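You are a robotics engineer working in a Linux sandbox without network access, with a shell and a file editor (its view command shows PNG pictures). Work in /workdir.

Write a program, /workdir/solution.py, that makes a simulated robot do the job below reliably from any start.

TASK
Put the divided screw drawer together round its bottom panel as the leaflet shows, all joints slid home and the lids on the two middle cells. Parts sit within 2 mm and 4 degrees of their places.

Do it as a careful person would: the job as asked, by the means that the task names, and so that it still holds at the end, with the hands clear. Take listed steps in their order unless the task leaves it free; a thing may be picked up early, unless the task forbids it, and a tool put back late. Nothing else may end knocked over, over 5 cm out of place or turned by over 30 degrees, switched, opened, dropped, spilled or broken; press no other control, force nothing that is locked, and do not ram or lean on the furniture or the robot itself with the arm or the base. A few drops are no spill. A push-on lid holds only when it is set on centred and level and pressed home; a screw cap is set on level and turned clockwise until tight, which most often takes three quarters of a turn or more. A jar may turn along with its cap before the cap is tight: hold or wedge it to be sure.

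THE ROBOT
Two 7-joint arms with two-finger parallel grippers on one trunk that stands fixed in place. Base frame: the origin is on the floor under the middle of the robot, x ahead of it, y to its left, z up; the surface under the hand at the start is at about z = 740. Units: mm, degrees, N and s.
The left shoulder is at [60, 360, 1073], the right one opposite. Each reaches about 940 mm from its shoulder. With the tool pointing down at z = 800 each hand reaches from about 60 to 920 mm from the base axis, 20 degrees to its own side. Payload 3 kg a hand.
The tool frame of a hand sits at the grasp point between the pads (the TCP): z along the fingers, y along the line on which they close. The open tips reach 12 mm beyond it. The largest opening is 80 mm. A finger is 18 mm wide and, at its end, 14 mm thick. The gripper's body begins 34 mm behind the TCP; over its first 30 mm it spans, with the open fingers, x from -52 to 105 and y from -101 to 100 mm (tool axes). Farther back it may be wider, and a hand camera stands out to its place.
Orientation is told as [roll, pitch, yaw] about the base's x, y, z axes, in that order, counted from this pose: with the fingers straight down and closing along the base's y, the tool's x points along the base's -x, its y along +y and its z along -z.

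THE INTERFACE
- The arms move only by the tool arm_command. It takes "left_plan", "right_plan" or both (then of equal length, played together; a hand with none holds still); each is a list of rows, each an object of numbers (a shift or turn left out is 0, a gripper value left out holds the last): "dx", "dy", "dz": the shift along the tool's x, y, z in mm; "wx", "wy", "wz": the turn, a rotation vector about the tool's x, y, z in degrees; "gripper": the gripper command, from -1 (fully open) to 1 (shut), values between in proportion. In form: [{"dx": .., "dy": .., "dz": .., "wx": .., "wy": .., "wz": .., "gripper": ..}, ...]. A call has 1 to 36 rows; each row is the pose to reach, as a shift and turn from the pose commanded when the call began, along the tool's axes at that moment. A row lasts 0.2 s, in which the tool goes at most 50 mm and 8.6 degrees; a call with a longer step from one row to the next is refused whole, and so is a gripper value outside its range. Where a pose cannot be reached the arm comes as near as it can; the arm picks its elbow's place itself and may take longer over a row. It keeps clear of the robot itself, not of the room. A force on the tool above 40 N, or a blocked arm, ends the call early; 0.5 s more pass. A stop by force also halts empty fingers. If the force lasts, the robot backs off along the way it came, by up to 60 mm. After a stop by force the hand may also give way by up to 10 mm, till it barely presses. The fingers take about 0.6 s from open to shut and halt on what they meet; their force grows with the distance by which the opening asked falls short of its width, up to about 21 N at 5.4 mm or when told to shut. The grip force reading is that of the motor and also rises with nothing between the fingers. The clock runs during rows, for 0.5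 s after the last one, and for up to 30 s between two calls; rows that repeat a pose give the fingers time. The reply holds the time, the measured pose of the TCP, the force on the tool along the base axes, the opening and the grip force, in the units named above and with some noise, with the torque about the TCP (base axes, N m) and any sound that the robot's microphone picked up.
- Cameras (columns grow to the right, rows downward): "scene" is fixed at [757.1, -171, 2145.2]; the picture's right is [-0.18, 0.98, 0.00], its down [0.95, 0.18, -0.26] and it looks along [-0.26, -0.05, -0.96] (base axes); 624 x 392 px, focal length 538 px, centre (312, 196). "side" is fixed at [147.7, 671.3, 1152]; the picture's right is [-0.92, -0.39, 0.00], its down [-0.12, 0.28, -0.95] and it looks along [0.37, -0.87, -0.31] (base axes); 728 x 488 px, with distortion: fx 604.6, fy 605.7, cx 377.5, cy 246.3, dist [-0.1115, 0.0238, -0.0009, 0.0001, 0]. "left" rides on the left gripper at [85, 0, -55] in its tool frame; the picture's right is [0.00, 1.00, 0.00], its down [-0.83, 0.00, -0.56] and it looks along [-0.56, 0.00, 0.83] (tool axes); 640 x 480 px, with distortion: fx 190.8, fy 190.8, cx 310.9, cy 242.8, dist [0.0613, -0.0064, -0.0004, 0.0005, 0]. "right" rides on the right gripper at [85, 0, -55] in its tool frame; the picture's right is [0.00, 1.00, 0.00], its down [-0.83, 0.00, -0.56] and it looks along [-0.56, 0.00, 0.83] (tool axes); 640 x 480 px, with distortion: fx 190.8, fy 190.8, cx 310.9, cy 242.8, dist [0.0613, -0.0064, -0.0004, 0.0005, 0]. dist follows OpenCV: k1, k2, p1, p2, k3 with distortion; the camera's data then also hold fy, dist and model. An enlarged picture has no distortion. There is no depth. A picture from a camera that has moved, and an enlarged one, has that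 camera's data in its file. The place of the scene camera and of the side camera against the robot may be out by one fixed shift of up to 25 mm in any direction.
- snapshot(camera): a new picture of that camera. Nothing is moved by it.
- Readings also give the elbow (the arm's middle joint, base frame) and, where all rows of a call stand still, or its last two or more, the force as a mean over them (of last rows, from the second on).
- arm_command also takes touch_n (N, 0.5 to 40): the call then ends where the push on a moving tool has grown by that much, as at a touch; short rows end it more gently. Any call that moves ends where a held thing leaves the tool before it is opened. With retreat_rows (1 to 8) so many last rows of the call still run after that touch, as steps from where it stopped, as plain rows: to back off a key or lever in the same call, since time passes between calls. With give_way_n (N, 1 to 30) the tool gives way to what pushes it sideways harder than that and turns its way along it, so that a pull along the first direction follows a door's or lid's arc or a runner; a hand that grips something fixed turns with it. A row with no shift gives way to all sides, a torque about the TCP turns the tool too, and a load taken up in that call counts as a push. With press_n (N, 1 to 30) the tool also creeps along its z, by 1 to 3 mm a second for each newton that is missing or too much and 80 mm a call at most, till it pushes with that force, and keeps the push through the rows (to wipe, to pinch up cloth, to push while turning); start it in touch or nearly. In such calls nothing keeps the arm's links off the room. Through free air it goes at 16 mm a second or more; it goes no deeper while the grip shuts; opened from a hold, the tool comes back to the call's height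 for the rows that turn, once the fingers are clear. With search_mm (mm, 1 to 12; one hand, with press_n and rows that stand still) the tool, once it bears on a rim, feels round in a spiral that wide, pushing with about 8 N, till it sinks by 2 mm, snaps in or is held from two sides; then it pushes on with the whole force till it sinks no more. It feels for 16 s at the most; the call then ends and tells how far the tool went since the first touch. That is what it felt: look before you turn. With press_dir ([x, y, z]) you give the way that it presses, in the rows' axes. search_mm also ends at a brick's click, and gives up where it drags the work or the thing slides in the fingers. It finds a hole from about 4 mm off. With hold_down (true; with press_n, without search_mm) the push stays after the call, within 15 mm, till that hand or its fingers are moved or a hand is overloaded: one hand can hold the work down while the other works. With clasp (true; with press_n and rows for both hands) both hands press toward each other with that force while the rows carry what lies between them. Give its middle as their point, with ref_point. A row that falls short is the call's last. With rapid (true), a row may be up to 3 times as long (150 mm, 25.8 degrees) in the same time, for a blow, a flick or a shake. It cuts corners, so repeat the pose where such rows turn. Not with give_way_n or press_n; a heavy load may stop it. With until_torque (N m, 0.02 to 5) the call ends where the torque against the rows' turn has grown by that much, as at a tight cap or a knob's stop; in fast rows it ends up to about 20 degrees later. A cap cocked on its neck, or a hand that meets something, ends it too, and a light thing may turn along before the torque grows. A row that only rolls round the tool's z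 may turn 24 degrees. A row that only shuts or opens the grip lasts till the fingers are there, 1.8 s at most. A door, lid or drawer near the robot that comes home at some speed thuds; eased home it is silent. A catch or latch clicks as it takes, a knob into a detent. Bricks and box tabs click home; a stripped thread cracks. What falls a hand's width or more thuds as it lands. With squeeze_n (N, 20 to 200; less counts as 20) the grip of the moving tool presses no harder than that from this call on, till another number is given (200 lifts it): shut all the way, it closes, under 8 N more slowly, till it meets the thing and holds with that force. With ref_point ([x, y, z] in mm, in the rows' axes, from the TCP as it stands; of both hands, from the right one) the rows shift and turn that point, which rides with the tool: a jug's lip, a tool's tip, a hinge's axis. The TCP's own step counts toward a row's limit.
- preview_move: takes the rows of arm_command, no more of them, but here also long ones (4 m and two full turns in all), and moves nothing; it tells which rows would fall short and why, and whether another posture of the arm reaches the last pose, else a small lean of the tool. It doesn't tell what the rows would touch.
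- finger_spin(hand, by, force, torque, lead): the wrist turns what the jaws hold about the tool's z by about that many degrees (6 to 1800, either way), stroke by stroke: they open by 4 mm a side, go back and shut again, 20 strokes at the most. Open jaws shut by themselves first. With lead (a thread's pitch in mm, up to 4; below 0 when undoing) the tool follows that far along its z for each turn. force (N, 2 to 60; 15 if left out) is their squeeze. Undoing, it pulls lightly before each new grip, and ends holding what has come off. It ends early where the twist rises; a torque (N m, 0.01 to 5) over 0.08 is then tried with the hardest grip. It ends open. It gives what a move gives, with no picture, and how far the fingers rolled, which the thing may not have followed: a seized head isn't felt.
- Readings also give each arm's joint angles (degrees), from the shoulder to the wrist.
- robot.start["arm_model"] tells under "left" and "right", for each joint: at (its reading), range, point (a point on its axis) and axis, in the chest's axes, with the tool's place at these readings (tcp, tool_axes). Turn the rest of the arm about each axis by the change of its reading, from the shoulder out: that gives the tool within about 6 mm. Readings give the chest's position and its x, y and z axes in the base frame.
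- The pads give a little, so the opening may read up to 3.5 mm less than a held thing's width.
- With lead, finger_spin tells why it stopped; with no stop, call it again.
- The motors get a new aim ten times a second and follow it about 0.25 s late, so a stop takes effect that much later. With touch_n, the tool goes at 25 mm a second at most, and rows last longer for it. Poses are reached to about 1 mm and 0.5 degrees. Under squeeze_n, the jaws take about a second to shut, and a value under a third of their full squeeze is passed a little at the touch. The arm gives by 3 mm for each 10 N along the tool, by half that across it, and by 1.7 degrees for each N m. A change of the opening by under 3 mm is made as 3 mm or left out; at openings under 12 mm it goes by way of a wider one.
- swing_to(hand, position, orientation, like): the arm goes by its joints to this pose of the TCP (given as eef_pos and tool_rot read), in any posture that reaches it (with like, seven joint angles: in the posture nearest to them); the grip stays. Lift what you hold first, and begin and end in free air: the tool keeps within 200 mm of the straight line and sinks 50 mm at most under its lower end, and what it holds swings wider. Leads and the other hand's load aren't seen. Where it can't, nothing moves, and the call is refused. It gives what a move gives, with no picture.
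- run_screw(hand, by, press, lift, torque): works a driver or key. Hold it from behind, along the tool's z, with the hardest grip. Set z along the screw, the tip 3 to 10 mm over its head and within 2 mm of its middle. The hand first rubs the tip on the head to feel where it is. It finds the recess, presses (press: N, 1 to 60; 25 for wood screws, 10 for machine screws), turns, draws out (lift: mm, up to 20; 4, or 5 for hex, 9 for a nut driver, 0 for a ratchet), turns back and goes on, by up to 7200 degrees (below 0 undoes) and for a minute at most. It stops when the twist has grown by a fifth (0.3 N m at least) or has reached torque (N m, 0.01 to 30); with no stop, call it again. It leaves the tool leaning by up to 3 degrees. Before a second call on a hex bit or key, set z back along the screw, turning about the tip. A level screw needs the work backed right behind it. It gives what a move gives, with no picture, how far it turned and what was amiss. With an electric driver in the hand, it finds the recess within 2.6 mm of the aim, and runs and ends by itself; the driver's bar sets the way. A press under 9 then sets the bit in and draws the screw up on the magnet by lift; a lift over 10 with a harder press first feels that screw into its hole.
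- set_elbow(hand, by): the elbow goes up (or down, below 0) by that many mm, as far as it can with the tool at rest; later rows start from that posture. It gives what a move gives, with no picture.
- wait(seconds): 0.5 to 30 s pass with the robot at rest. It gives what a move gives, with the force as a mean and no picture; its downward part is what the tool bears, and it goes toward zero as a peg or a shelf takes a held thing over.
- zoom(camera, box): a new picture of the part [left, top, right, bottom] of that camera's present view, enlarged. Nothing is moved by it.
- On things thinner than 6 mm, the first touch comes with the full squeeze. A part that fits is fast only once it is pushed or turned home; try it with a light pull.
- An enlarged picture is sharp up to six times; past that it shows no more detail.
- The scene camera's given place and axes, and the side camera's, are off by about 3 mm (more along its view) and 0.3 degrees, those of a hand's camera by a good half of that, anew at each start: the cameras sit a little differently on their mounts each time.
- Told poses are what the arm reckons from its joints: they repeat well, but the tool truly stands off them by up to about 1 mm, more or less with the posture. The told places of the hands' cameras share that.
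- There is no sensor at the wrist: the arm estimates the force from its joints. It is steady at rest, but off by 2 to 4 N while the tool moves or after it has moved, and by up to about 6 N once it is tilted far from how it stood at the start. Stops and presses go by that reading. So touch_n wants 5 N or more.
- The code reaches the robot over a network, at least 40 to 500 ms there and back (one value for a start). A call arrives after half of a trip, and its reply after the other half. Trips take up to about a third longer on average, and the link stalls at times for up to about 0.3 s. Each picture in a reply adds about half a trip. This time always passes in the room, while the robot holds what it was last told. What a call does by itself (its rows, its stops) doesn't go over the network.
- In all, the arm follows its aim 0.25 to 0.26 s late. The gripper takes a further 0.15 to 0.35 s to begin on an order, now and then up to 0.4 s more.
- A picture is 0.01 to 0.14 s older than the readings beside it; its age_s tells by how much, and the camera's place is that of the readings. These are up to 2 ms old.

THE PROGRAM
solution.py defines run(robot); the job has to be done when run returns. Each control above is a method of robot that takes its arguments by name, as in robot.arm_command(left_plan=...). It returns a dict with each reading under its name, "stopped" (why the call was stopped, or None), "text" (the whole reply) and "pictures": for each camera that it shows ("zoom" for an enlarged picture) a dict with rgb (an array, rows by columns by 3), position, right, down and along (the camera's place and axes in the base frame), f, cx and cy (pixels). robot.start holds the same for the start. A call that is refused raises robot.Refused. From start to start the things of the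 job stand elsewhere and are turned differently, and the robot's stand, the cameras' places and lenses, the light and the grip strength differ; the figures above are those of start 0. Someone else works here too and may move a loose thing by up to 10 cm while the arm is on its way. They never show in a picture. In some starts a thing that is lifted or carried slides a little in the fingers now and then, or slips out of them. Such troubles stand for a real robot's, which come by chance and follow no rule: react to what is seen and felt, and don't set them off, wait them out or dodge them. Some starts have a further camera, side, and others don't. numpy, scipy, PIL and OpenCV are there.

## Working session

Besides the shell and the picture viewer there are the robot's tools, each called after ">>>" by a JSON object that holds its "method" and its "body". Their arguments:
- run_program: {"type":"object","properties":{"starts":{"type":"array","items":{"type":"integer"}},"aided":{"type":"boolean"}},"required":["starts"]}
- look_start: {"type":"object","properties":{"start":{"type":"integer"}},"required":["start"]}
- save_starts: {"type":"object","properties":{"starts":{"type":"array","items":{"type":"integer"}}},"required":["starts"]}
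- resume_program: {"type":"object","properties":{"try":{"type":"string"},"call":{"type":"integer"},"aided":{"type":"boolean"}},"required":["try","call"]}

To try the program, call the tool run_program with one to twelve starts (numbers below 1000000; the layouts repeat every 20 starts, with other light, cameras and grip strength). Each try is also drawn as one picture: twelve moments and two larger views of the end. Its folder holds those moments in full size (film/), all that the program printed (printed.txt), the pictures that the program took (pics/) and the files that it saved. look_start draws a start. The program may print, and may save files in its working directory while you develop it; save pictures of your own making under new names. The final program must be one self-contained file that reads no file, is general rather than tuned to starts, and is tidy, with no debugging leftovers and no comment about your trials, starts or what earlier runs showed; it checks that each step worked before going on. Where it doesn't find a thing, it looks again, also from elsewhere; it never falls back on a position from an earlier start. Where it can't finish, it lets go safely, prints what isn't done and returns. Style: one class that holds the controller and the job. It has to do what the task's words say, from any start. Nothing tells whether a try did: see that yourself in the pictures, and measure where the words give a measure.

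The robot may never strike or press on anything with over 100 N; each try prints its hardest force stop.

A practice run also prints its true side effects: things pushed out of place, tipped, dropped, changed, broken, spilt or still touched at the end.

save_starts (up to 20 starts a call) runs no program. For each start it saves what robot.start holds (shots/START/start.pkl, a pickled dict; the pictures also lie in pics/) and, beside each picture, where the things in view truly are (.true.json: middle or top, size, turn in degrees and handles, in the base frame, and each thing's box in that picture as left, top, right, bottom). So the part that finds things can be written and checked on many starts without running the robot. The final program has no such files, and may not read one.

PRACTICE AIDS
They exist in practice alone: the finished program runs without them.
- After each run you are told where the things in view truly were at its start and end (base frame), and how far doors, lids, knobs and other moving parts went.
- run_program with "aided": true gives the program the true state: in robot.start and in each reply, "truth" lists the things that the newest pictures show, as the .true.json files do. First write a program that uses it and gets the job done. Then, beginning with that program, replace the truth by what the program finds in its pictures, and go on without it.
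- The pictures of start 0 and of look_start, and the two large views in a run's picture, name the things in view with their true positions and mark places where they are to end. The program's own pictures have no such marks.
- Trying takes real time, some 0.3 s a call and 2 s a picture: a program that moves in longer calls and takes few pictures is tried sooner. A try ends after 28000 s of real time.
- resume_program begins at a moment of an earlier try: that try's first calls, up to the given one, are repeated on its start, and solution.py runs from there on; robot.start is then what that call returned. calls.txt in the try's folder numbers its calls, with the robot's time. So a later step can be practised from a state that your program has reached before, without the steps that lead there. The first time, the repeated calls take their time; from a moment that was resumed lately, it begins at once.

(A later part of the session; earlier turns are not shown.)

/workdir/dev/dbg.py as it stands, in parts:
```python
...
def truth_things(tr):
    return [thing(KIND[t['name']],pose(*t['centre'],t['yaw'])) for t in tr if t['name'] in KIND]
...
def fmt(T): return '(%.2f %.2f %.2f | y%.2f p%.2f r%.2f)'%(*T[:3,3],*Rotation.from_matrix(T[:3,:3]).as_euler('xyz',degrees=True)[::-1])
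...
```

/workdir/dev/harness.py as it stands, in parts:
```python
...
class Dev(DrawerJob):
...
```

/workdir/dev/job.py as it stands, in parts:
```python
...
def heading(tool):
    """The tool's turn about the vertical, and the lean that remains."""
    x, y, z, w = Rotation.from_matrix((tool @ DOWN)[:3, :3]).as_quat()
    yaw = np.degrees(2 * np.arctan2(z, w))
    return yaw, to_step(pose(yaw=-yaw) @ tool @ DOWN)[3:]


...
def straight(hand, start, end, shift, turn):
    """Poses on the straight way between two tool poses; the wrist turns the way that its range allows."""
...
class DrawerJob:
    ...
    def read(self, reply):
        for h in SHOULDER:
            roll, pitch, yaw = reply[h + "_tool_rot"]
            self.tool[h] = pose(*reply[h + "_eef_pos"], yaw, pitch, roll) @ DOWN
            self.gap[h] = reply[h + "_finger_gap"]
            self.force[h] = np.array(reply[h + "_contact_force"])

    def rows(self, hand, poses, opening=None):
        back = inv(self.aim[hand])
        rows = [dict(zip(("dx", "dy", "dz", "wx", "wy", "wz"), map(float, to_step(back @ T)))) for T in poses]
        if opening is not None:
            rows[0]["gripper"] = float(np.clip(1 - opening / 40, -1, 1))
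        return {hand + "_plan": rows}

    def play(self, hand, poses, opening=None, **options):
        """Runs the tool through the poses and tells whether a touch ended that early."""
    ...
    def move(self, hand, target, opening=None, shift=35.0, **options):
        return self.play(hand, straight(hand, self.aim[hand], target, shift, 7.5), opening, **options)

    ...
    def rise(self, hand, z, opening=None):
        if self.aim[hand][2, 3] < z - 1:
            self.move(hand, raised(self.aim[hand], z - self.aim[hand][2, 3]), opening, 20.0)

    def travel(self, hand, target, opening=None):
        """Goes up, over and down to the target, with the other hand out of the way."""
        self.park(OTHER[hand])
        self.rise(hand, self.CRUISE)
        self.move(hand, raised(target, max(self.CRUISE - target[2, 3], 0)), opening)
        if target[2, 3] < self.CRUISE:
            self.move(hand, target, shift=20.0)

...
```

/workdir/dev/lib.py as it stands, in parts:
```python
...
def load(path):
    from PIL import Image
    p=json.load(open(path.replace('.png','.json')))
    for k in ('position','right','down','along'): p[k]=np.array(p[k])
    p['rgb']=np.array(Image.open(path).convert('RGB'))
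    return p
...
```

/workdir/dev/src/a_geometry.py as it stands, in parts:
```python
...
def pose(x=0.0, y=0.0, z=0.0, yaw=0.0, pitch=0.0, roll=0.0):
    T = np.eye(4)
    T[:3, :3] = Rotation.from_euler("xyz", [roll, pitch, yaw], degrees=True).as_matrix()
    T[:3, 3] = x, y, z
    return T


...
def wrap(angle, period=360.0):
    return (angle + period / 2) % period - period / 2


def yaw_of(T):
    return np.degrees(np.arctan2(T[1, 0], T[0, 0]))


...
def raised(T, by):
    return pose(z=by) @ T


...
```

View /workdir/pics/a.png

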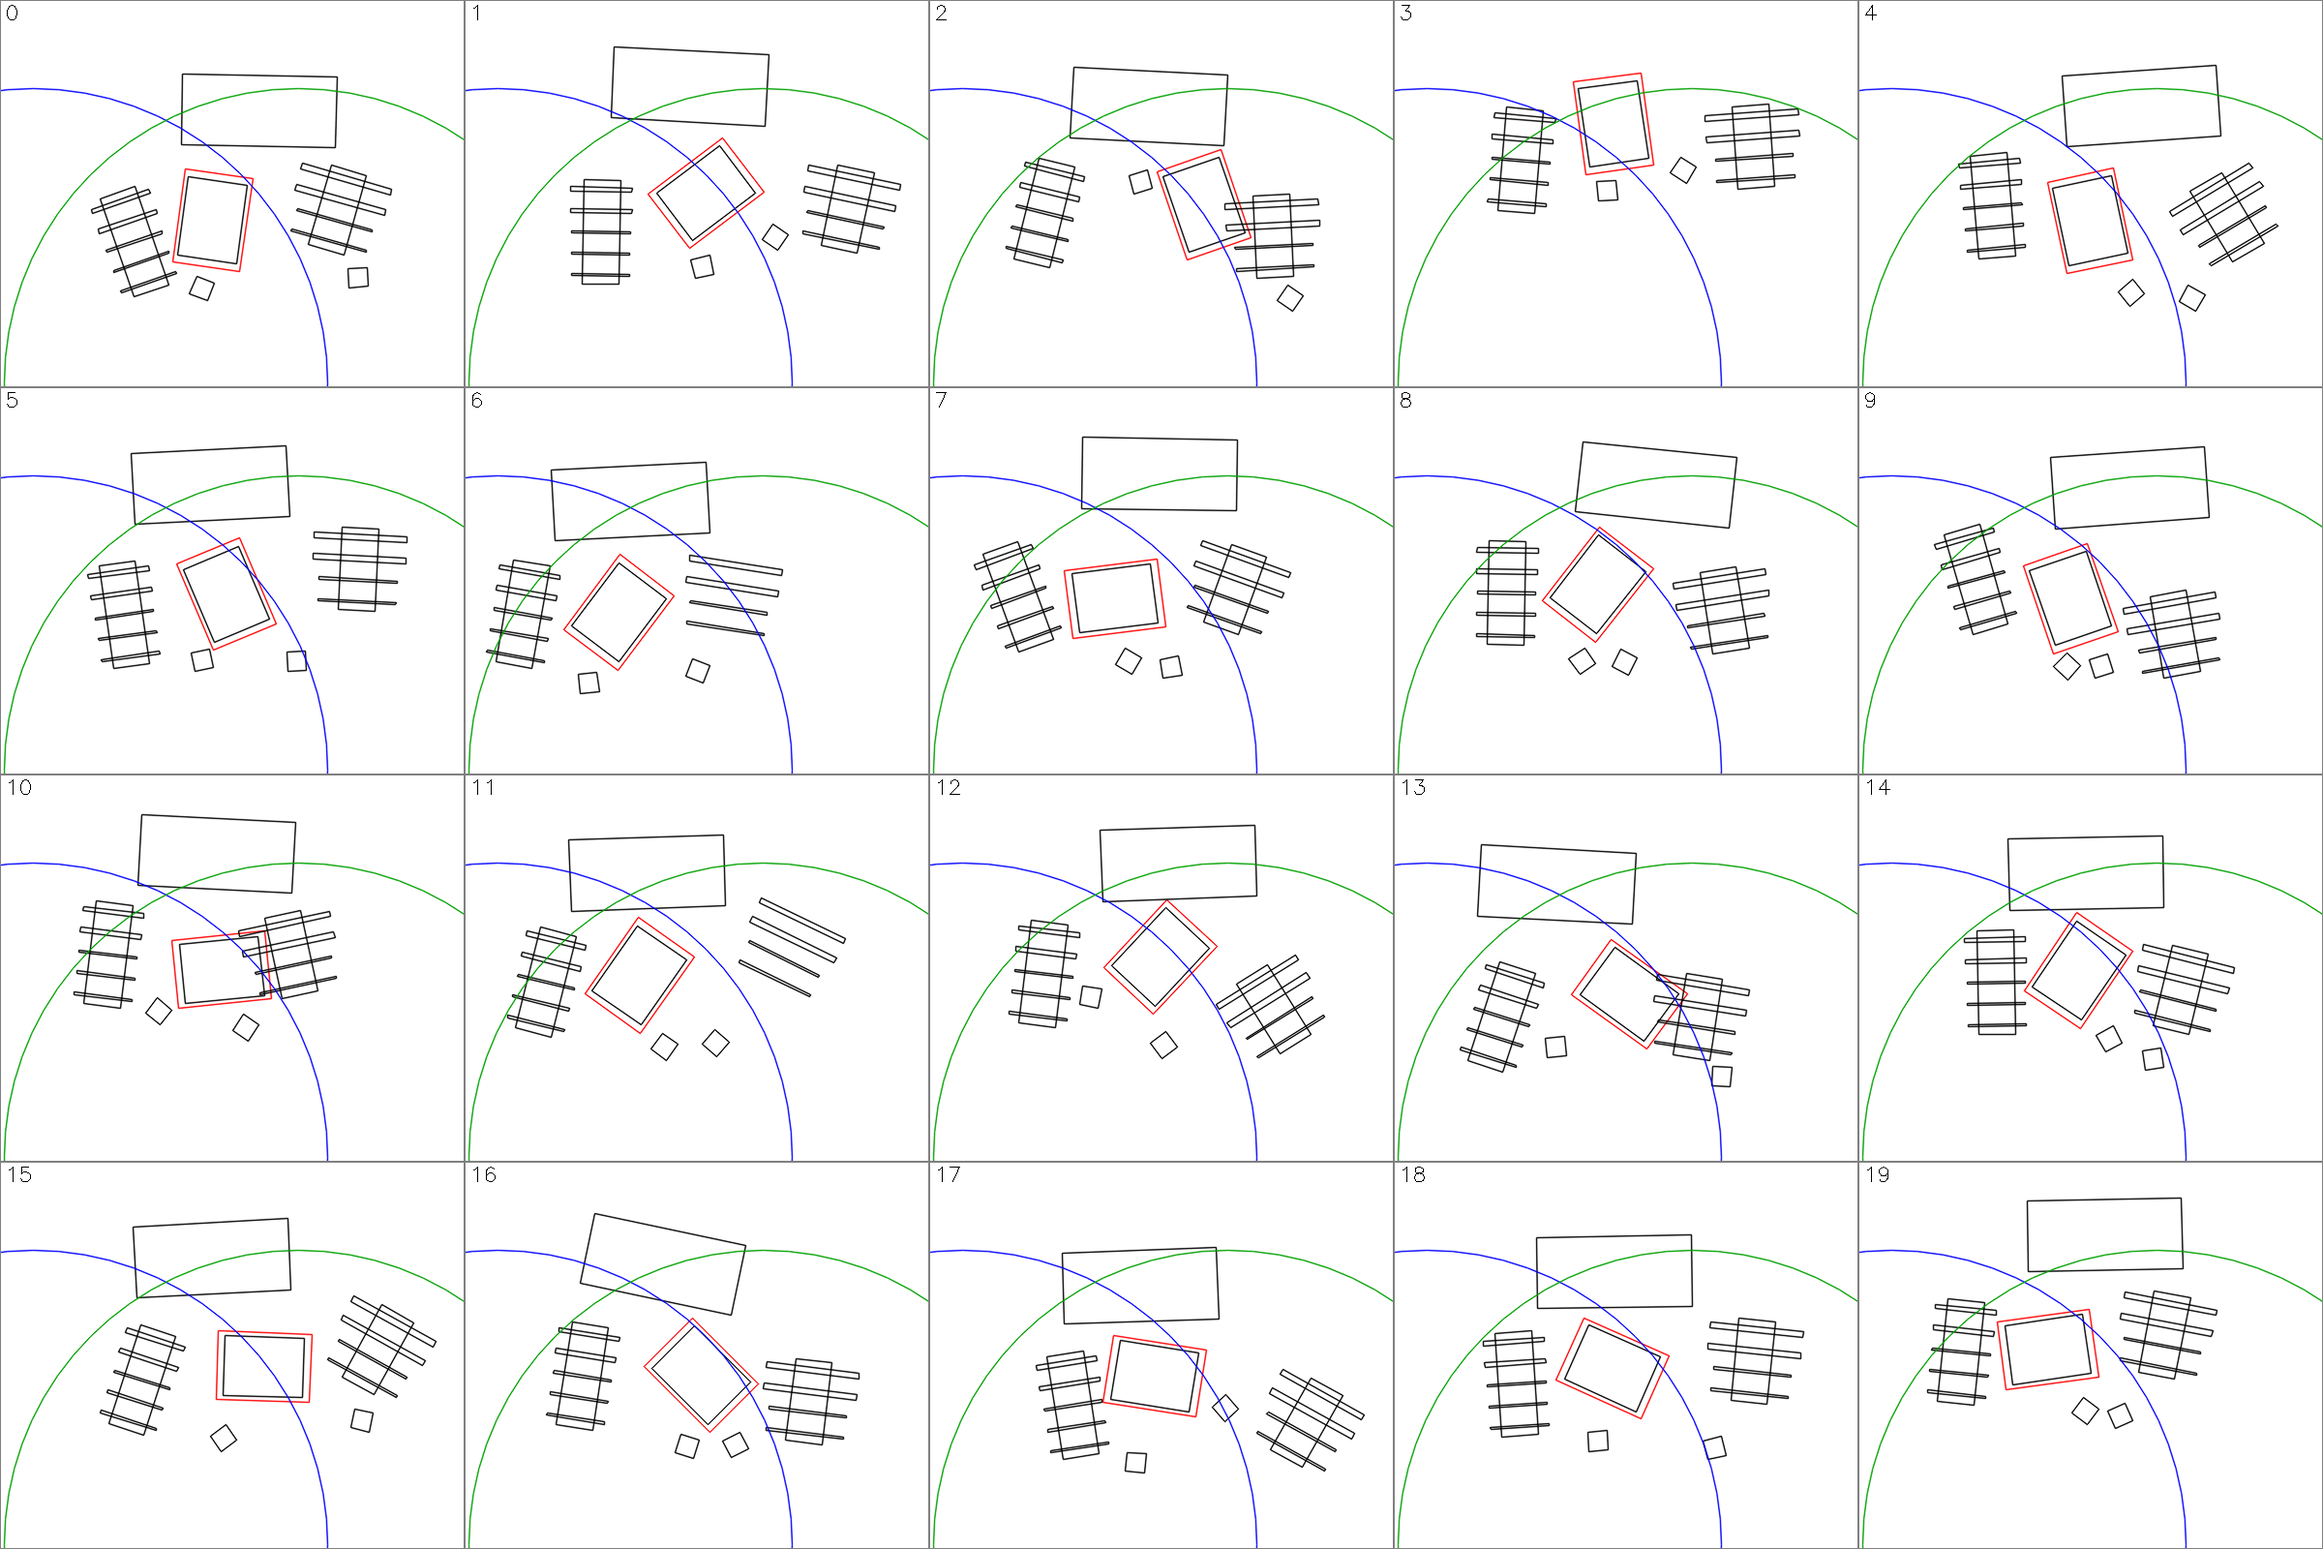

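```bash
cd /workdir; cat > solution.py <<'E'
import sys; sys.path.insert(0,'/workdir/dev')
from harness import *
def run(robot):
    j=Dev(robot)
    j.things=truth_things(j.truth); P=[t for t in j.things if t.kind=='panel'][0]
    h='right'
    j.travel(h,pose(450,-360,930)@DOWN,80)
    def pv(T):
        r=robot.preview_move(**j.rows(h,straight(h,j.aim[h],T,60,15)))
        return r
    for z in (765,788,830,915):
        for yaw in (-90,90):
            out=[]
            for rr in (250,265,280,290,300,310):
                r=pv(pose(60+rr,-360,z,yaw)@DOWN); out.append((rr,r.get('right hand would fall short')))
                if rr in (280,) and yaw==90: j.out(r['text'][:600])
            j.out(z,yaw,[(a,str(b)[:12]) for a,b in out])
    for z in (765,810,880,915):
        out=[]
        for rr in (790,800,810,820,830,845):
            r=pv(pose(60+rr*.8,-360+rr*.6,z,90)@DOWN); out.append((rr,r.get('right hand would fall short')))
        j.out(z,[(a,str(b)[:12]) for a,b in out])
    # drag with open fingers
    yaw=yaw_of(P.T); T=pose(*P.T[:2,3],765,wrap(yaw+90,180))@DOWN
    j.travel(h,T,80)
    j.move(h,raised(T,-12),shift=2,touch_n=6)
    j.play(h,[j.aim[h]]*5,press_n=16)
    a=j.aim[h].copy()
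    goal=pose(*(a[:3,3]+(40,60,0)),heading(a)[0]-15)@DOWN
    j.play(h,straight(h,a,goal,3,1),press_n=16)
    j.rise(h,900); j.robot.snapshot(camera=h)
    j.out([t for t in j.truth if 'panel' in t['name']], fmt(P.T))
    # swing_to as a re-sync
    for k in range(3):
        r=j.robot.swing_to(hand=h,position=[450+20*k,-300,900],orientation=[0,0,30+10*k],like=j.last['right_joint angles']); j.read(r); j.aim[h]=pose(450+20*k,-300,900,30+10*k)@DOWN
        j.move(h,pose(700,-500,1000,30)@DOWN); j.move(h,pose(500,0,900,30)@DOWN)
E
```

```text
(no output)
```

>>> {"method": "run_program", "body": {"starts": [9], "aided": true}}

```text
start 9: the program crashed; ended at 28 s after 80 calls; force stops 1, the hardest at 40 N; side effects: dr bottom is still touched; picture: runs/012_start9/film.png
truly, at the start (base frame, mm): drawer bottom panel middle [527.0, -126.0, 743.0], turned 19.0 degrees; walnut drawer front middle [458.0, -405.0, 784.0], turned -80.0 degrees; drawer back middle [515.0, -395.0, 784.0], turned 100.0 degrees; dovetailed drawer side middle [635.0, 146.0, 784.0], turned 106.0 degrees; long divider middle [344.0, -426.0, 771.0], turned -80.0 degrees; walnut cell lid middle [343.0, -117.0, 752.0], turned -133.0 degrees; dovetailed drawer side middle [690.0, 162.0, 784.0], turned 106.0 degrees; long divider middle [401.0, -416.0, 771.0], turned -80.0 degrees; walnut cell lid middle [343.0, -209.0, 752.0], turned 108.0 degrees; short divider middle [467.0, 99.0, 771.0], turned -74.0 degrees; short divider middle [523.0, 115.0, 771.0], turned -74.0 degrees; short divider middle [579.0, 131.0, 771.0], turned -74.0 degrees; five-slot stand middle [579.0, 131.0, 752.0], turned -74.0 degrees; screw drawer leaflet middle [828.0, -287.0, 873.0],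 turned -86.0 degrees; four-slot stand middle [430.0, -410.0, 752.0], turned -80.0 degrees; backer insert middle [608.0, 655.0, 760.0], turned -86.0 degrees
truly, at the end (base frame, mm): drawer bottom panel middle [527.0, -126.0, 743.0], turned 19.0 degrees; walnut drawer front middle [458.0, -405.0, 784.0], turned -80.0 degrees; drawer back middle [515.0, -395.0, 784.0], turned 100.0 degrees; dovetailed drawer side middle [635.0, 146.0, 784.0], turned 106.0 degrees; long divider middle [344.0, -426.0, 771.0], turned -80.0 degrees; walnut cell lid middle [343.0, -117.0, 752.0], turned -133.0 degrees; dovetailed drawer side middle [690.0, 162.0, 784.0], turned 106.0 degrees; long divider middle [401.0, -416.0, 771.0], turned -80.0 degrees; walnut cell lid middle [343.0, -209.0, 752.0], turned 108.0 degrees; short divider middle [467.0, 99.0, 771.0], turned -74.0 degrees; short divider middle [523.0, 115.0, 771.0], turned -74.0 degrees; short divider middle [579.0, 131.0, 771.0], turned -74.0 degrees; five-slot stand middle [579.0, 131.0, 752.0], turned -74.0 degrees; hold-down arm middle [392.0, 649.0, 768.0], turned -90.0 degrees; four-slot stand middle [430.0, -410.0, 752.0], turned -80.0 degrees; hold-down arm middle [464.0, 649.0, 768.0], turned -90.0 degrees
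Traceback (most recent call last):
  File "solution.py", line 30, in run
    j.play(h,straight(h,a,goal,3,1),press_n=16)
    ~~~~~~^^^^^^^^^^^^^^^^^^^^^^^^^^^^^^^^^^^^^
  File "/workdir/dev/job.py", line 608, in play
    raise Trouble(stop)
job.Trouble: stopped in row 2 (right hand): the force on the tool passed its limit at 40 N (the readings are from after the stop); the commanded pose is now the measured one
```

```bash
cd /workdir; cut -c1-700 runs/012_start9/log.txt
```

```text
   #1 arm_c l t1 [614.3, 260.0, 980.5] [0.0, 0.0, 0.0] F [-0.1, -0.2, 0.3] T [-0.06, 0.06, 0.0] g 79.9    
   #2 arm_c l t4 [400.3, 560.0, 1059.9] [-0.1, -0.1, 0.0] F [1.9, -1.8, -0.9] T [0.35, 0.35, -0.03] g 79.9    
   #3 arm_c r t6 [449.3, -360.3, 929.6] [0.1, -0.1, 0.1] F [1.2, 2.8, 0.9] T [-0.15, 0.28, 0.01] g 79.9    
765 -90 [(250, 'None'), (265, 'None'), (280, 'None'), (290, 'None'), (300, 'None'), (310, 'None')]
every row is in reach
765 90 [(250, 'None'), (265, 'None'), (280, 'None'), (290, 'None'), (300, 'None'), (310, 'None')]
788 -90 [(250, 'None'), (265, 'None'), (280, 'None'), (290, 'None'), (300, 'None'), (310, 'None')]
every row is in reach
788 90 [(250, 'None'), (265, 'None'), (280, 'None'), (290, 'None'), (300, 'None'), (310, 'None')]
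830 -90 [(250, 'row 6 (row 6'), (265, 'None'), (280, 'None'), (290, 'None'), (300, 'None'), (310, 'None')]
every row is in reach
830 90 [(250, 'row 6 (row 6'), (265, 'None'), (280, 'None'), (290, 'None'), (300, 'None'), (310, 'None')]
915 -90 [(250, 'None'), (265, 'None'), (280, 'None'), (290, 'None'), (300, 'None'), (310, 'None')]
every row is in reach
915 90 [(250, 'None'), (265, 'None'), (280, 'None'), (290, 'None'), (300, 'None'), (310, 'None')]
765 [(790, 'None'), (800, 'None'), (810, 'row 10 (row '), (820, 'row 10 (row '), (830, 'row 10 (row '), (845, 'row 11 (row ')]
810 [(790, 'None'), (800, 'None'), (810, 'row 10 (row '), (820, 'row 10 (row '), (830, 'row 10 (row '), (845, 'row 10 (row ')]
880 [(790, 'None'), (800, 'None'), (810, 'row 10 (row '), (820, 'row 10 (row '), (830, 'row 10 (row '), (845, 'row 10 (row ')]
915 [(790, 'None'), (800, 'None'), (810, 'row 10 (row '), (820, 'row 10 (row '), (830, 'row 10 (row '), (845, 'row 10 (row ')]
   #4 arm_c r t21 [527.2, -125.9, 914.8] [-0.1, 0.0, -71.3] F [-0.9, 0.4, -0.5] T [-0.12, -0.09, 0.03] g 79.9    
   #5 arm_c r t24 [527.2, -126.5, 764.8] [0.1, 0.1, -71.0] F [-0.6, 1.1, 1.0] T [-0.25, -0.15, 0.11] g 79.9    
   #6 arm_c r t25 [527.0, -126.3, 758.4] [0.0, 0.1, -71.0] F [0.9, 1.9, 1.8] T [-0.15, 0.18, 0.1] g 79.9 {'touch_n': 6} stopped in row 6 (right hand): the force on the tool changed by as much as was asked; the commanded   
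   #7 arm_c r t27 [527.0, -126.3, 758.3] [0.0, 0.0, -71.0] F [-4.1, -0.9, 16.2] T [-0.23, 0.32, 0.1] g 79.9 {'press_n': 16}   
   #8 arm_c r t28 [527.9, -125.6, 758.2] [-0.1, 0.0, -71.2] F [-0.8, -0.2, 1.1] T [-0.01, -0.13, 0.04] g 79.9 {'press_n': 16} stopped in row 2 (right hand): the force on the tool passed its limit at 40 N (the readings are from  
```

```bash
cd /workdir; grep -l press_n runs/00*/solution.py; grep -n -B6 -A8 press_n runs/008_start0/solution.py | head -70; grep -E "press_n" runs/008_start0/*.txt | cut -c1-260 | head -20
```

```text
runs/005_start0/solution.py
runs/006_start0/solution.py
runs/008_start0/solution.py
18-            for k in range(n): rel(st*sg,ax)
19-    for k in range(15):
20-        rel([0,0,5,0,0,0],6); rel([0,0,-5,0,0,0],6)
21-    for k in range(15):
22-        rel([0,0,0,0,0,3],7); rel([0,0,0,0,0,-3],7)
23-    for k in range(10):
24:        rel([0,0,5,0,0,0],8,n=2,press_n=5) if 0 else rel([0,0,5,0,0,0],8,n=2,give_way_n=3); rel([0,0,-5,0,0,0],8,n=2,give_way_n=3)
25-    pickle.dump(log,open('log.pkl','wb'))
```

```bash
cd /workdir; cat runs/006_start0/solution.py | cut -c1-220 | tail -25; cut -c1-220 runs/006_start0/printed.txt | tail -22; sed -n 8,14p runs/012_start9/calls.txt | cut -c1-300 | tail -3; tail -3 runs/012_start9/calls.txt | cut -c1-400
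```

```text
        for rpy in ([0,0,-64],[0,0,-109],[0,0,-154],[0,0,-19],[0,0,26],[60,0,26]):
            show(d.goto(h,P,rpy,hold=1),h)
            Rm=rot(d.st[h+'_tool_rot'])@R0
            for sx in ((-1,1) if rpy[2] in(-154,26) and L else (-1,)): d.zoomat('side',P+Rm@(off*[sx,1,1]),122)
        show(d.goto(h,g+[0,0,120],[0,0,yaw],hold=1),h)
        show(d.goto(h,g,[0,0,yaw],step=10,hold=1),h)
        show(d.goto(h,g,[0,0,yaw],grip=0,hold=2),h)
        show(d.goto(h,g+[0,0,120],[0,0,yaw],hold=1),h)
    d.goto(h,[450,450,1000],[0,0,0])
    h='right'
    def sync(): d.pose[h]=(np.array(d.st[h+'_eef_pos']),rot(d.st[h+'_tool_rot']))
    def pan():
        d.upd(robot.snapshot(camera='right')); t=d.things('panel')[0]; print('PANEL',t['centre'],t['yaw'],t['tilt']); return np.array(t['centre'])
    c,R,t=frame('panel')
    for grip,tilt,F in ((-1,0,4),(-1,0,15),(-1,0,25),(1,0,8),(1,0,20),(-1,20,8),(1,20,8),(1,-20,15)):
        print('=====',grip,tilt,F)
        rpy=[0,tilt,-8]
        d.goto(h,[c[0],c[1],800],rpy,grip=grip,hold=3)
        d.goto(h,[c[0],c[1],770],rpy,hold=1)
        show(d.goto(h,[c[0],c[1],750],rpy,step=3,touch_n=6),h)
        show(d.goto(h,d.pose[h][0],rpy,hold=5,press_n=F,press_dir=list(map(float,rot(rpy).T@[0,0,-1]))),h); sync()
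        sg=-1 if c[1]>-150 else 1
        show(d.goto(h,d.pose[h][0]+[0,30*sg,0],rpy,step=3,press_n=F,press_dir=list(map(float,rot(rpy).T@[0,0,-1]))),h); sync()
        d.goto(h,d.pose[h][0]+[0,0,80],rpy)
        c=pan()
150.0 [505.5, -153.5, 758.3] [0.1, -0.1, -8.2] F [-0.9, 0.2, 1.2] T [-0.11, -0.17, -0.06] 0.0 16.9 stopped in row 6 (right hand): the force on the tool changed by as much as was asked; the  |  []
151.8 [505.5, -153.3, 758.3] [0.0, -0.1, -7.8] F [-6.7, -2.9, 21.2] T [-0.19, 0.08, -0.15] 0.0 16.7  |  []
154.7 [506.4, -123.0, 758.2] [0.0, 0.1, -7.9] F [-0.5, -4.4, 18.3] T [-0.05, -0.04, 0.02] 0.0 16.3  |  []
PANEL [507.0, -121.0, 743.0] 173.0 0
===== -1 20 8
STOPPED stopped in row 3 (right hand): the force on the tool changed by as much as was asked; the commanded pose now lies on the row's line, as far along as the tool got
160.0 [505.2, -121.4, 760.6] [0.0, 19.9, -8.3] F [-1.5, -1.0, 2.5] T [0.0, -0.25, -0.13] 80.2 0.0 stopped in row 3 (right hand): the force on the tool changed by as much as was asked; the  |  []
161.8 [505.5, -121.3, 760.5] [0.0, 19.9, -7.8] F [-3.3, -1.6, 9.8] T [-0.09, -0.23, -0.16] 80.2 0.1  |  []
164.6 [505.8, -150.5, 760.5] [0.0, 20.1, -8.0] F [-3.4, 4.6, 10.8] T [-0.09, -0.16, -0.08] 79.8 0.0  |  []
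PANEL [507.0, -124.0, 743.0] 173.0 0
===== 1 20 8
STOPPED stopped in row 5 (right hand): the force on the tool changed by as much as was asked; the commanded pose now lies on the row's line, as far along as the tool got
170.1 [507.4, -124.2, 760.5] [-0.1, 20.0, -8.0] F [0.6, -1.4, 2.9] T [0.07, -0.08, -0.14] 0.0 16.8 stopped in row 5 (right hand): the force on the tool changed by as much as was asked; the  |  []
171.8 [507.4, -124.2, 760.4] [-0.1, 19.9, -8.0] F [-1.1, -2.0, 7.9] T [0.07, -0.08, -0.13] 0.0 16.7  |  []
174.5 [507.2, -153.6, 760.3] [0.1, 19.9, -7.9] F [-1.0, 2.3, 11.5] T [0.1, -0.28, -0.3] 0.0 16.5  |  []
PANEL [508.0, -131.0, 743.0] 172.0 0
===== 1 -20 15
STOPPED stopped in row 5 (right hand): the force on the tool changed by as much as was asked; the commanded pose now lies on the row's line, as far along as the tool got
180.6 [507.5, -132.1, 760.6] [-0.1, -19.7, -8.1] F [0.6, 0.7, 3.7] T [-0.16, 0.2, -0.17] 0.0 16.7 stopped in row 5 (right hand): the force on the tool changed by as much as was asked; the  |  []
182.4 [507.4, -132.0, 760.5] [0.2, -20.2, -8.2] F [-0.6, 0.0, 13.1] T [-0.3, 0.19, -0.17] 0.0 16.5  |  []
185.1 [508.4, -156.3, 760.7] [0.6, -20.2, -8.0] F [0.5, 11.5, 14.2] T [-0.29, -0.08, -0.24] 0.0 16.3  |  []
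PANEL [508.0, -160.0, 743.0] 172.0 0
12 7.4 s preview_move
13 7.6 s preview_move
14 7.8 s preview_move
78 25.4 s arm_command
79 27.1 s arm_command
80 28.2 s arm_command
```

```bash
cd /workdir; grep -A6 -E "===== (-1|1) 0" runs/006_start0/printed.txt | grep -v STOPPED | cut -c1-125
```

```text
===== -1 0 4
113.2 [502.7, -127.5, 758.3] [0.0, -0.2, -8.0] F [-0.7, -1.1, 1.7] T [0.01, -0.02, 0.02] 79.8 0.1 stopped in row 6 (right han
115.0 [502.9, -127.5, 758.3] [0.0, 0.2, -7.9] F [-2.2, -2.0, 3.5] T [0.14, -0.21, 0.03] 79.8 0.1  |  []
116.5 [503.5, -134.3, 758.1] [0.0, 0.2, -7.9] F [-0.7, -0.9, 3.0] T [0.02, -0.17, -0.05] 80.2 0.1 stopped in row 5 (right han
PANEL [503.0, -128.0, 743.0] 172.0 0
===== -1 0 15
122.0 [503.2, -128.6, 758.1] [0.0, -0.1, -7.9] F [0.1, 0.6, 1.4] T [-0.21, 0.12, 0.03] 80.2 0.1 stopped in row 7 (right hand)
123.8 [503.3, -128.5, 758.1] [0.0, -0.1, -8.0] F [-3.6, -1.6, 13.3] T [-0.23, 0.21, 0.0] 80.2 0.0  |  []
125.4 [503.0, -136.1, 758.2] [0.0, 0.0, -8.0] F [-1.7, -0.6, 1.4] T [0.2, -0.05, -0.05] 80.2 0.0 stopped in row 6 (right hand
PANEL [503.0, -130.0, 743.0] 172.0 0
===== -1 0 25
130.9 [503.1, -130.5, 758.2] [0.0, -0.1, -8.0] F [-0.5, -1.4, 1.9] T [-0.02, 0.05, -0.02] 80.2 0.1 stopped in row 6 (right ha
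132.7 [503.2, -130.4, 758.2] [0.0, -0.1, -7.9] F [-8.3, -6.0, 26.6] T [-0.08, 0.23, -0.03] 80.2 0.0  |  []
134.7 [503.4, -141.5, 758.2] [0.0, 0.0, -8.0] F [2.1, 0.8, -1.9] T [-0.25, 0.23, 0.05] 80.2 0.0 stopped in row 7 (right hand)
PANEL [504.0, -130.0, 743.0] 172.0 0
===== 1 0 8
140.3 [504.1, -129.9, 758.2] [-0.1, 0.1, -7.9] F [0.6, 0.3, 2.5] T [-0.18, 0.11, 0.06] 0.0 16.4 stopped in row 6 (right hand)
142.1 [504.3, -129.9, 758.2] [-0.1, 0.1, -7.9] F [-2.9, -1.1, 7.6] T [-0.18, 0.11, 0.03] 0.0 16.5  |  []
144.7 [505.5, -157.6, 758.2] [0.2, -0.2, -8.2] F [-1.0, 3.7, 7.1] T [-0.07, 0.12, -0.19] 0.0 16.5  |  []
PANEL [506.0, -151.0, 743.0] 172.0 0
===== 1 0 20
150.0 [505.5, -153.5, 758.3] [0.1, -0.1, -8.2] F [-0.9, 0.2, 1.2] T [-0.11, -0.17, -0.06] 0.0 16.9 stopped in row 6 (right ha
151.8 [505.5, -153.3, 758.3] [0.0, -0.1, -7.8] F [-6.7, -2.9, 21.2] T [-0.19, 0.08, -0.15] 0.0 16.7  |  []
154.7 [506.4, -123.0, 758.2] [0.0, 0.1, -7.9] F [-0.5, -4.4, 18.3] T [-0.05, -0.04, 0.02] 0.0 16.3  |  []
PANEL [507.0, -121.0, 743.0] 173.0 0
===== -1 20 8
```

```bash
cd /workdir; sed -n 1,18p runs/008_start0/solution.py | cut -c1-200; python - <<'E'
import pickle,numpy as np
np.set_printoptions(precision=2,suppress=True,linewidth=200)
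L=pickle.load(open('runs/008_start0/log.pkl','rb'))
print(len(L),L[0])
E
```

```text
import sys,time; sys.path.insert(0,'/workdir/dev')
from lib import *
def run(robot):
    d=Dev(robot); log=[]
    h='right'
    d.goto('left',[400,550,1000],[0,0,0])
    d.goto(h,[520,-130,900],[0,0,-30],hold=2)
    cum=np.zeros(6)
    def rel(v,tag,n=1,hold=0,**kw):
        v=np.array(v,float)
        rows=[dict(zip(('dx','dy','dz','wx','wy','wz'),map(float,v*min(i,n)/n))) for i in range(1,n+1+hold)]
        r=d.upd(robot.arm_command(**{h+'_plan':rows},**kw))
        p0,R0_=d.pose[h]; d.pose[h]=(p0+R0_@v[:3],R0_@Rot.from_rotvec(v[3:],degrees=True).as_matrix())
        log.append(dict(tag=tag,cmd=np.r_[d.pose[h][0],rpy_of(d.pose[h][1])],meas=np.r_[r[h+'_eef_pos'],r[h+'_tool_rot']],q=r[h+'_joint angles'],F=r[h+'_contact_force']))
    for ax in range(6):
        st=np.zeros(6); st[ax]=.2 if ax<3 else .1
        for sg,n in ((1,20),(-1,30),(1,10)):
            for k in range(n): rel(st*sg,ax)
440 {'tag': 0, 'cmd': array([ 519.83, -129.9 ,  900.  ,    0.  ,    0.  ,  -30.  ]), 'meas': array([ 520.1, -130. ,  899.5,    0. ,    0.1,  -30.1]), 'q': [16.7, 10.0, 9.7, 134.4, -2.6, 35.8, 58.5], 'F': [0.1, 1.3, 1.6]}
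```

```bash
cd /workdir; python - <<'E'
import pickle,numpy as np
np.set_printoptions(precision=2,suppress=True,linewidth=200)
L=pickle.load(open('runs/008_start0/log.pkl','rb'))
c0=L[0]['cmd']
for tag,sl in ((0,slice(0,32)),(5,slice(0,24)),(6,slice(0,10))):
    print('tag',tag)
    for e in [e for e in L if e['tag']==tag][sl]:
        print(' '.join('%5.2f'%v for v in (e['cmd']-[520,-130,900,0,0,-30])[[0,1,2,5]]),'|',' '.join('%4.1f'%v for v in np.array(e['meas'])-[520,-130,900,0,0,-30]))
E
```

```text
tag 0
-0.17  0.10  0.00  0.00 |  0.1  0.0 -0.5  0.0  0.1 -0.1
-0.35  0.20  0.00  0.00 |  0.1  0.0 -0.5  0.0  0.1 -0.1
-0.52  0.30  0.00  0.00 |  0.1  0.0 -0.5  0.0  0.1 -0.1
-0.69  0.40  0.00  0.00 |  0.1  0.0 -0.5  0.0  0.1 -0.1
-0.87  0.50  0.00  0.00 | -0.5  0.2 -0.5  0.0  0.1 -0.1
-1.04  0.60  0.00  0.00 | -0.5  0.2 -0.6  0.0  0.1 -0.1
-1.21  0.70  0.00  0.00 | -0.5  0.2 -0.6  0.0  0.1 -0.1
-1.39  0.80  0.00  0.00 | -0.5  0.2 -0.6  0.0  0.1 -0.1
-1.56  0.90  0.00  0.00 | -1.8  1.0 -0.5  0.0  0.1 -0.1
-1.73  1.00  0.00  0.00 | -1.8  1.0 -0.5  0.0  0.1 -0.1
-1.91  1.10  0.00  0.00 | -1.8  1.0 -0.5  0.0  0.1 -0.1
-2.08  1.20  0.00  0.00 | -1.8  1.0 -0.5  0.0  0.1 -0.1
-2.25  1.30  0.00  0.00 | -1.8  1.0 -0.5  0.0  0.1 -0.1
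-2.42  1.40  0.00  0.00 | -1.8  1.0 -0.5  0.0  0.1 -0.1
-2.60  1.50  0.00  0.00 | -1.8  1.0 -0.5  0.0  0.1 -0.1
-2.77  1.60  0.00  0.00 | -2.9  1.7 -0.6  0.0  0.1 -0.1
-2.94  1.70  0.00  0.00 | -2.9  1.7 -0.7  0.0  0.1 -0.1
-3.12  1.80  0.00  0.00 | -2.9  1.7 -0.7  0.0  0.1 -0.1
-3.29  1.90  0.00  0.00 | -2.9  1.7 -0.7  0.0  0.1 -0.1
-3.46  2.00  0.00  0.00 | -2.9  1.7 -0.7  0.0  0.1 -0.1
-3.29  1.90  0.00  0.00 | -2.9  1.7 -0.7  0.0  0.1 -0.1
-3.12  1.80  0.00  0.00 | -2.9  1.7 -0.7  0.0  0.1 -0.1
-2.94  1.70  0.00  0.00 | -2.9  1.7 -0.7  0.0  0.1 -0.1
-2.77  1.60  0.00  0.00 | -2.9  1.7 -0.7  0.0  0.1 -0.1
-2.60  1.50  0.00  0.00 | -2.9  1.7 -0.7  0.0  0.1 -0.1
-2.42  1.40  0.00  0.00 | -2.8  1.7 -0.7  0.0  0.1 -0.1
-2.25  1.30  0.00  0.00 | -2.3  1.5 -0.5  0.0  0.1 -0.1
-2.08  1.20  0.00  0.00 | -2.2  1.5 -0.4  0.0  0.1 -0.1
-1.91  1.10  0.00  0.00 | -1.9  0.5 -0.4  0.0  0.1 -0.1
-1.73  1.00  0.00  0.00 | -1.9  0.6 -0.3  0.0  0.1 -0.1
-1.56  0.90  0.00  0.00 | -1.4  0.7 -0.3  0.0  0.1 -0.1
-1.39  0.80  0.00  0.00 | -1.4  0.8 -0.2  0.0  0.1 -0.1
tag 5
 0.00  0.00  0.00 -0.10 |  0.0  0.1 -0.1  0.0 -0.2 -0.1
 0.00  0.00  0.00 -0.20 |  0.0  0.1 -0.1  0.0 -0.2 -0.1
 0.00  0.00  0.00 -0.30 |  0.0  0.1 -0.1  0.0 -0.2 -0.1
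 0.00  0.00  0.00 -0.40 |  0.0  0.0 -0.1  0.0 -0.2 -0.6
 0.00  0.00  0.00 -0.50 |  0.0  0.0 -0.1  0.0 -0.2 -0.6
 0.00  0.00  0.00 -0.60 |  0.0  0.1 -0.1  0.0 -0.2 -0.6
 0.00  0.00  0.00 -0.70 |  0.0  0.1 -0.1  0.0 -0.2 -0.6
 0.00  0.00  0.00 -0.80 |  0.0  0.0 -0.1  0.0 -0.2 -0.6
 0.00  0.00  0.00 -0.90 |  0.0  0.0 -0.1  0.0 -0.2 -1.1
 0.00  0.00  0.00 -1.00 |  0.0  0.0 -0.1  0.0 -0.2 -1.1
 0.00  0.00  0.00 -1.10 |  0.0  0.0 -0.1  0.0 -0.2 -1.1
 0.00  0.00  0.00 -1.20 |  0.0  0.0 -0.1  0.0 -0.2 -1.1
 0.00  0.00  0.00 -1.30 |  0.0  0.0 -0.1  0.0 -0.2 -1.1
 0.00  0.00  0.00 -1.40 |  0.0  0.0 -0.1  0.0 -0.2 -1.6
 0.00  0.00  0.00 -1.50 |  0.0  0.0 -0.1  0.0 -0.2 -1.6
 0.00  0.00  0.00 -1.60 |  0.0  0.0 -0.1  0.0 -0.2 -1.6
 0.00  0.00  0.00 -1.70 |  0.0  0.0 -0.1  0.0 -0.2 -1.6
 0.00  0.00  0.00 -1.80 |  0.0  0.0 -0.1  0.0 -0.2 -1.6
 0.00  0.00  0.00 -1.90 |  0.0  0.0 -0.1  0.0 -0.2 -2.1
 0.00  0.00  0.00 -2.00 |  0.0  0.0 -0.1  0.0 -0.2 -2.1
 0.00  0.00  0.00 -1.90 |  0.0  0.0 -0.1  0.0 -0.2 -2.1
 0.00  0.00  0.00 -1.80 |  0.0  0.0 -0.1  0.0 -0.2 -2.1
 0.00  0.00  0.00 -1.70 |  0.0  0.0 -0.1  0.0 -0.2 -1.6
 0.00  0.00  0.00 -1.60 |  0.0  0.0 -0.1  0.0 -0.2 -1.6
tag 6
 0.00  0.00 -5.00  0.00 |  0.0 -0.2 -5.3  0.0 -0.1 -0.1
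 0.00  0.00  0.00  0.00 |  0.0 -0.1  0.0  0.1 -0.2 -0.1
 0.00  0.00 -5.00  0.00 |  0.0  0.0 -5.3  0.0 -0.1 -0.1
 0.00  0.00  0.00  0.00 |  0.4  0.0 -0.4  0.1 -0.2 -0.1
 0.00  0.00 -5.00  0.00 |  0.1  0.1 -5.4  0.0 -0.2 -0.1
 0.00  0.00  0.00  0.00 |  0.3 -0.2 -0.5  0.1 -0.2 -0.1
 0.00  0.00 -5.00  0.00 |  0.3  0.1 -5.5  0.0 -0.1 -0.1
 0.00  0.00  0.00  0.00 |  0.2  0.1  0.1  0.1 -0.2 -0.1
 0.00  0.00 -5.00  0.00 |  0.1 -0.1 -5.6  0.0 -0.1 -0.1
 0.00  0.00  0.00  0.00 |  0.3 -0.1  0.1  0.1 -0.2 -0.1
```

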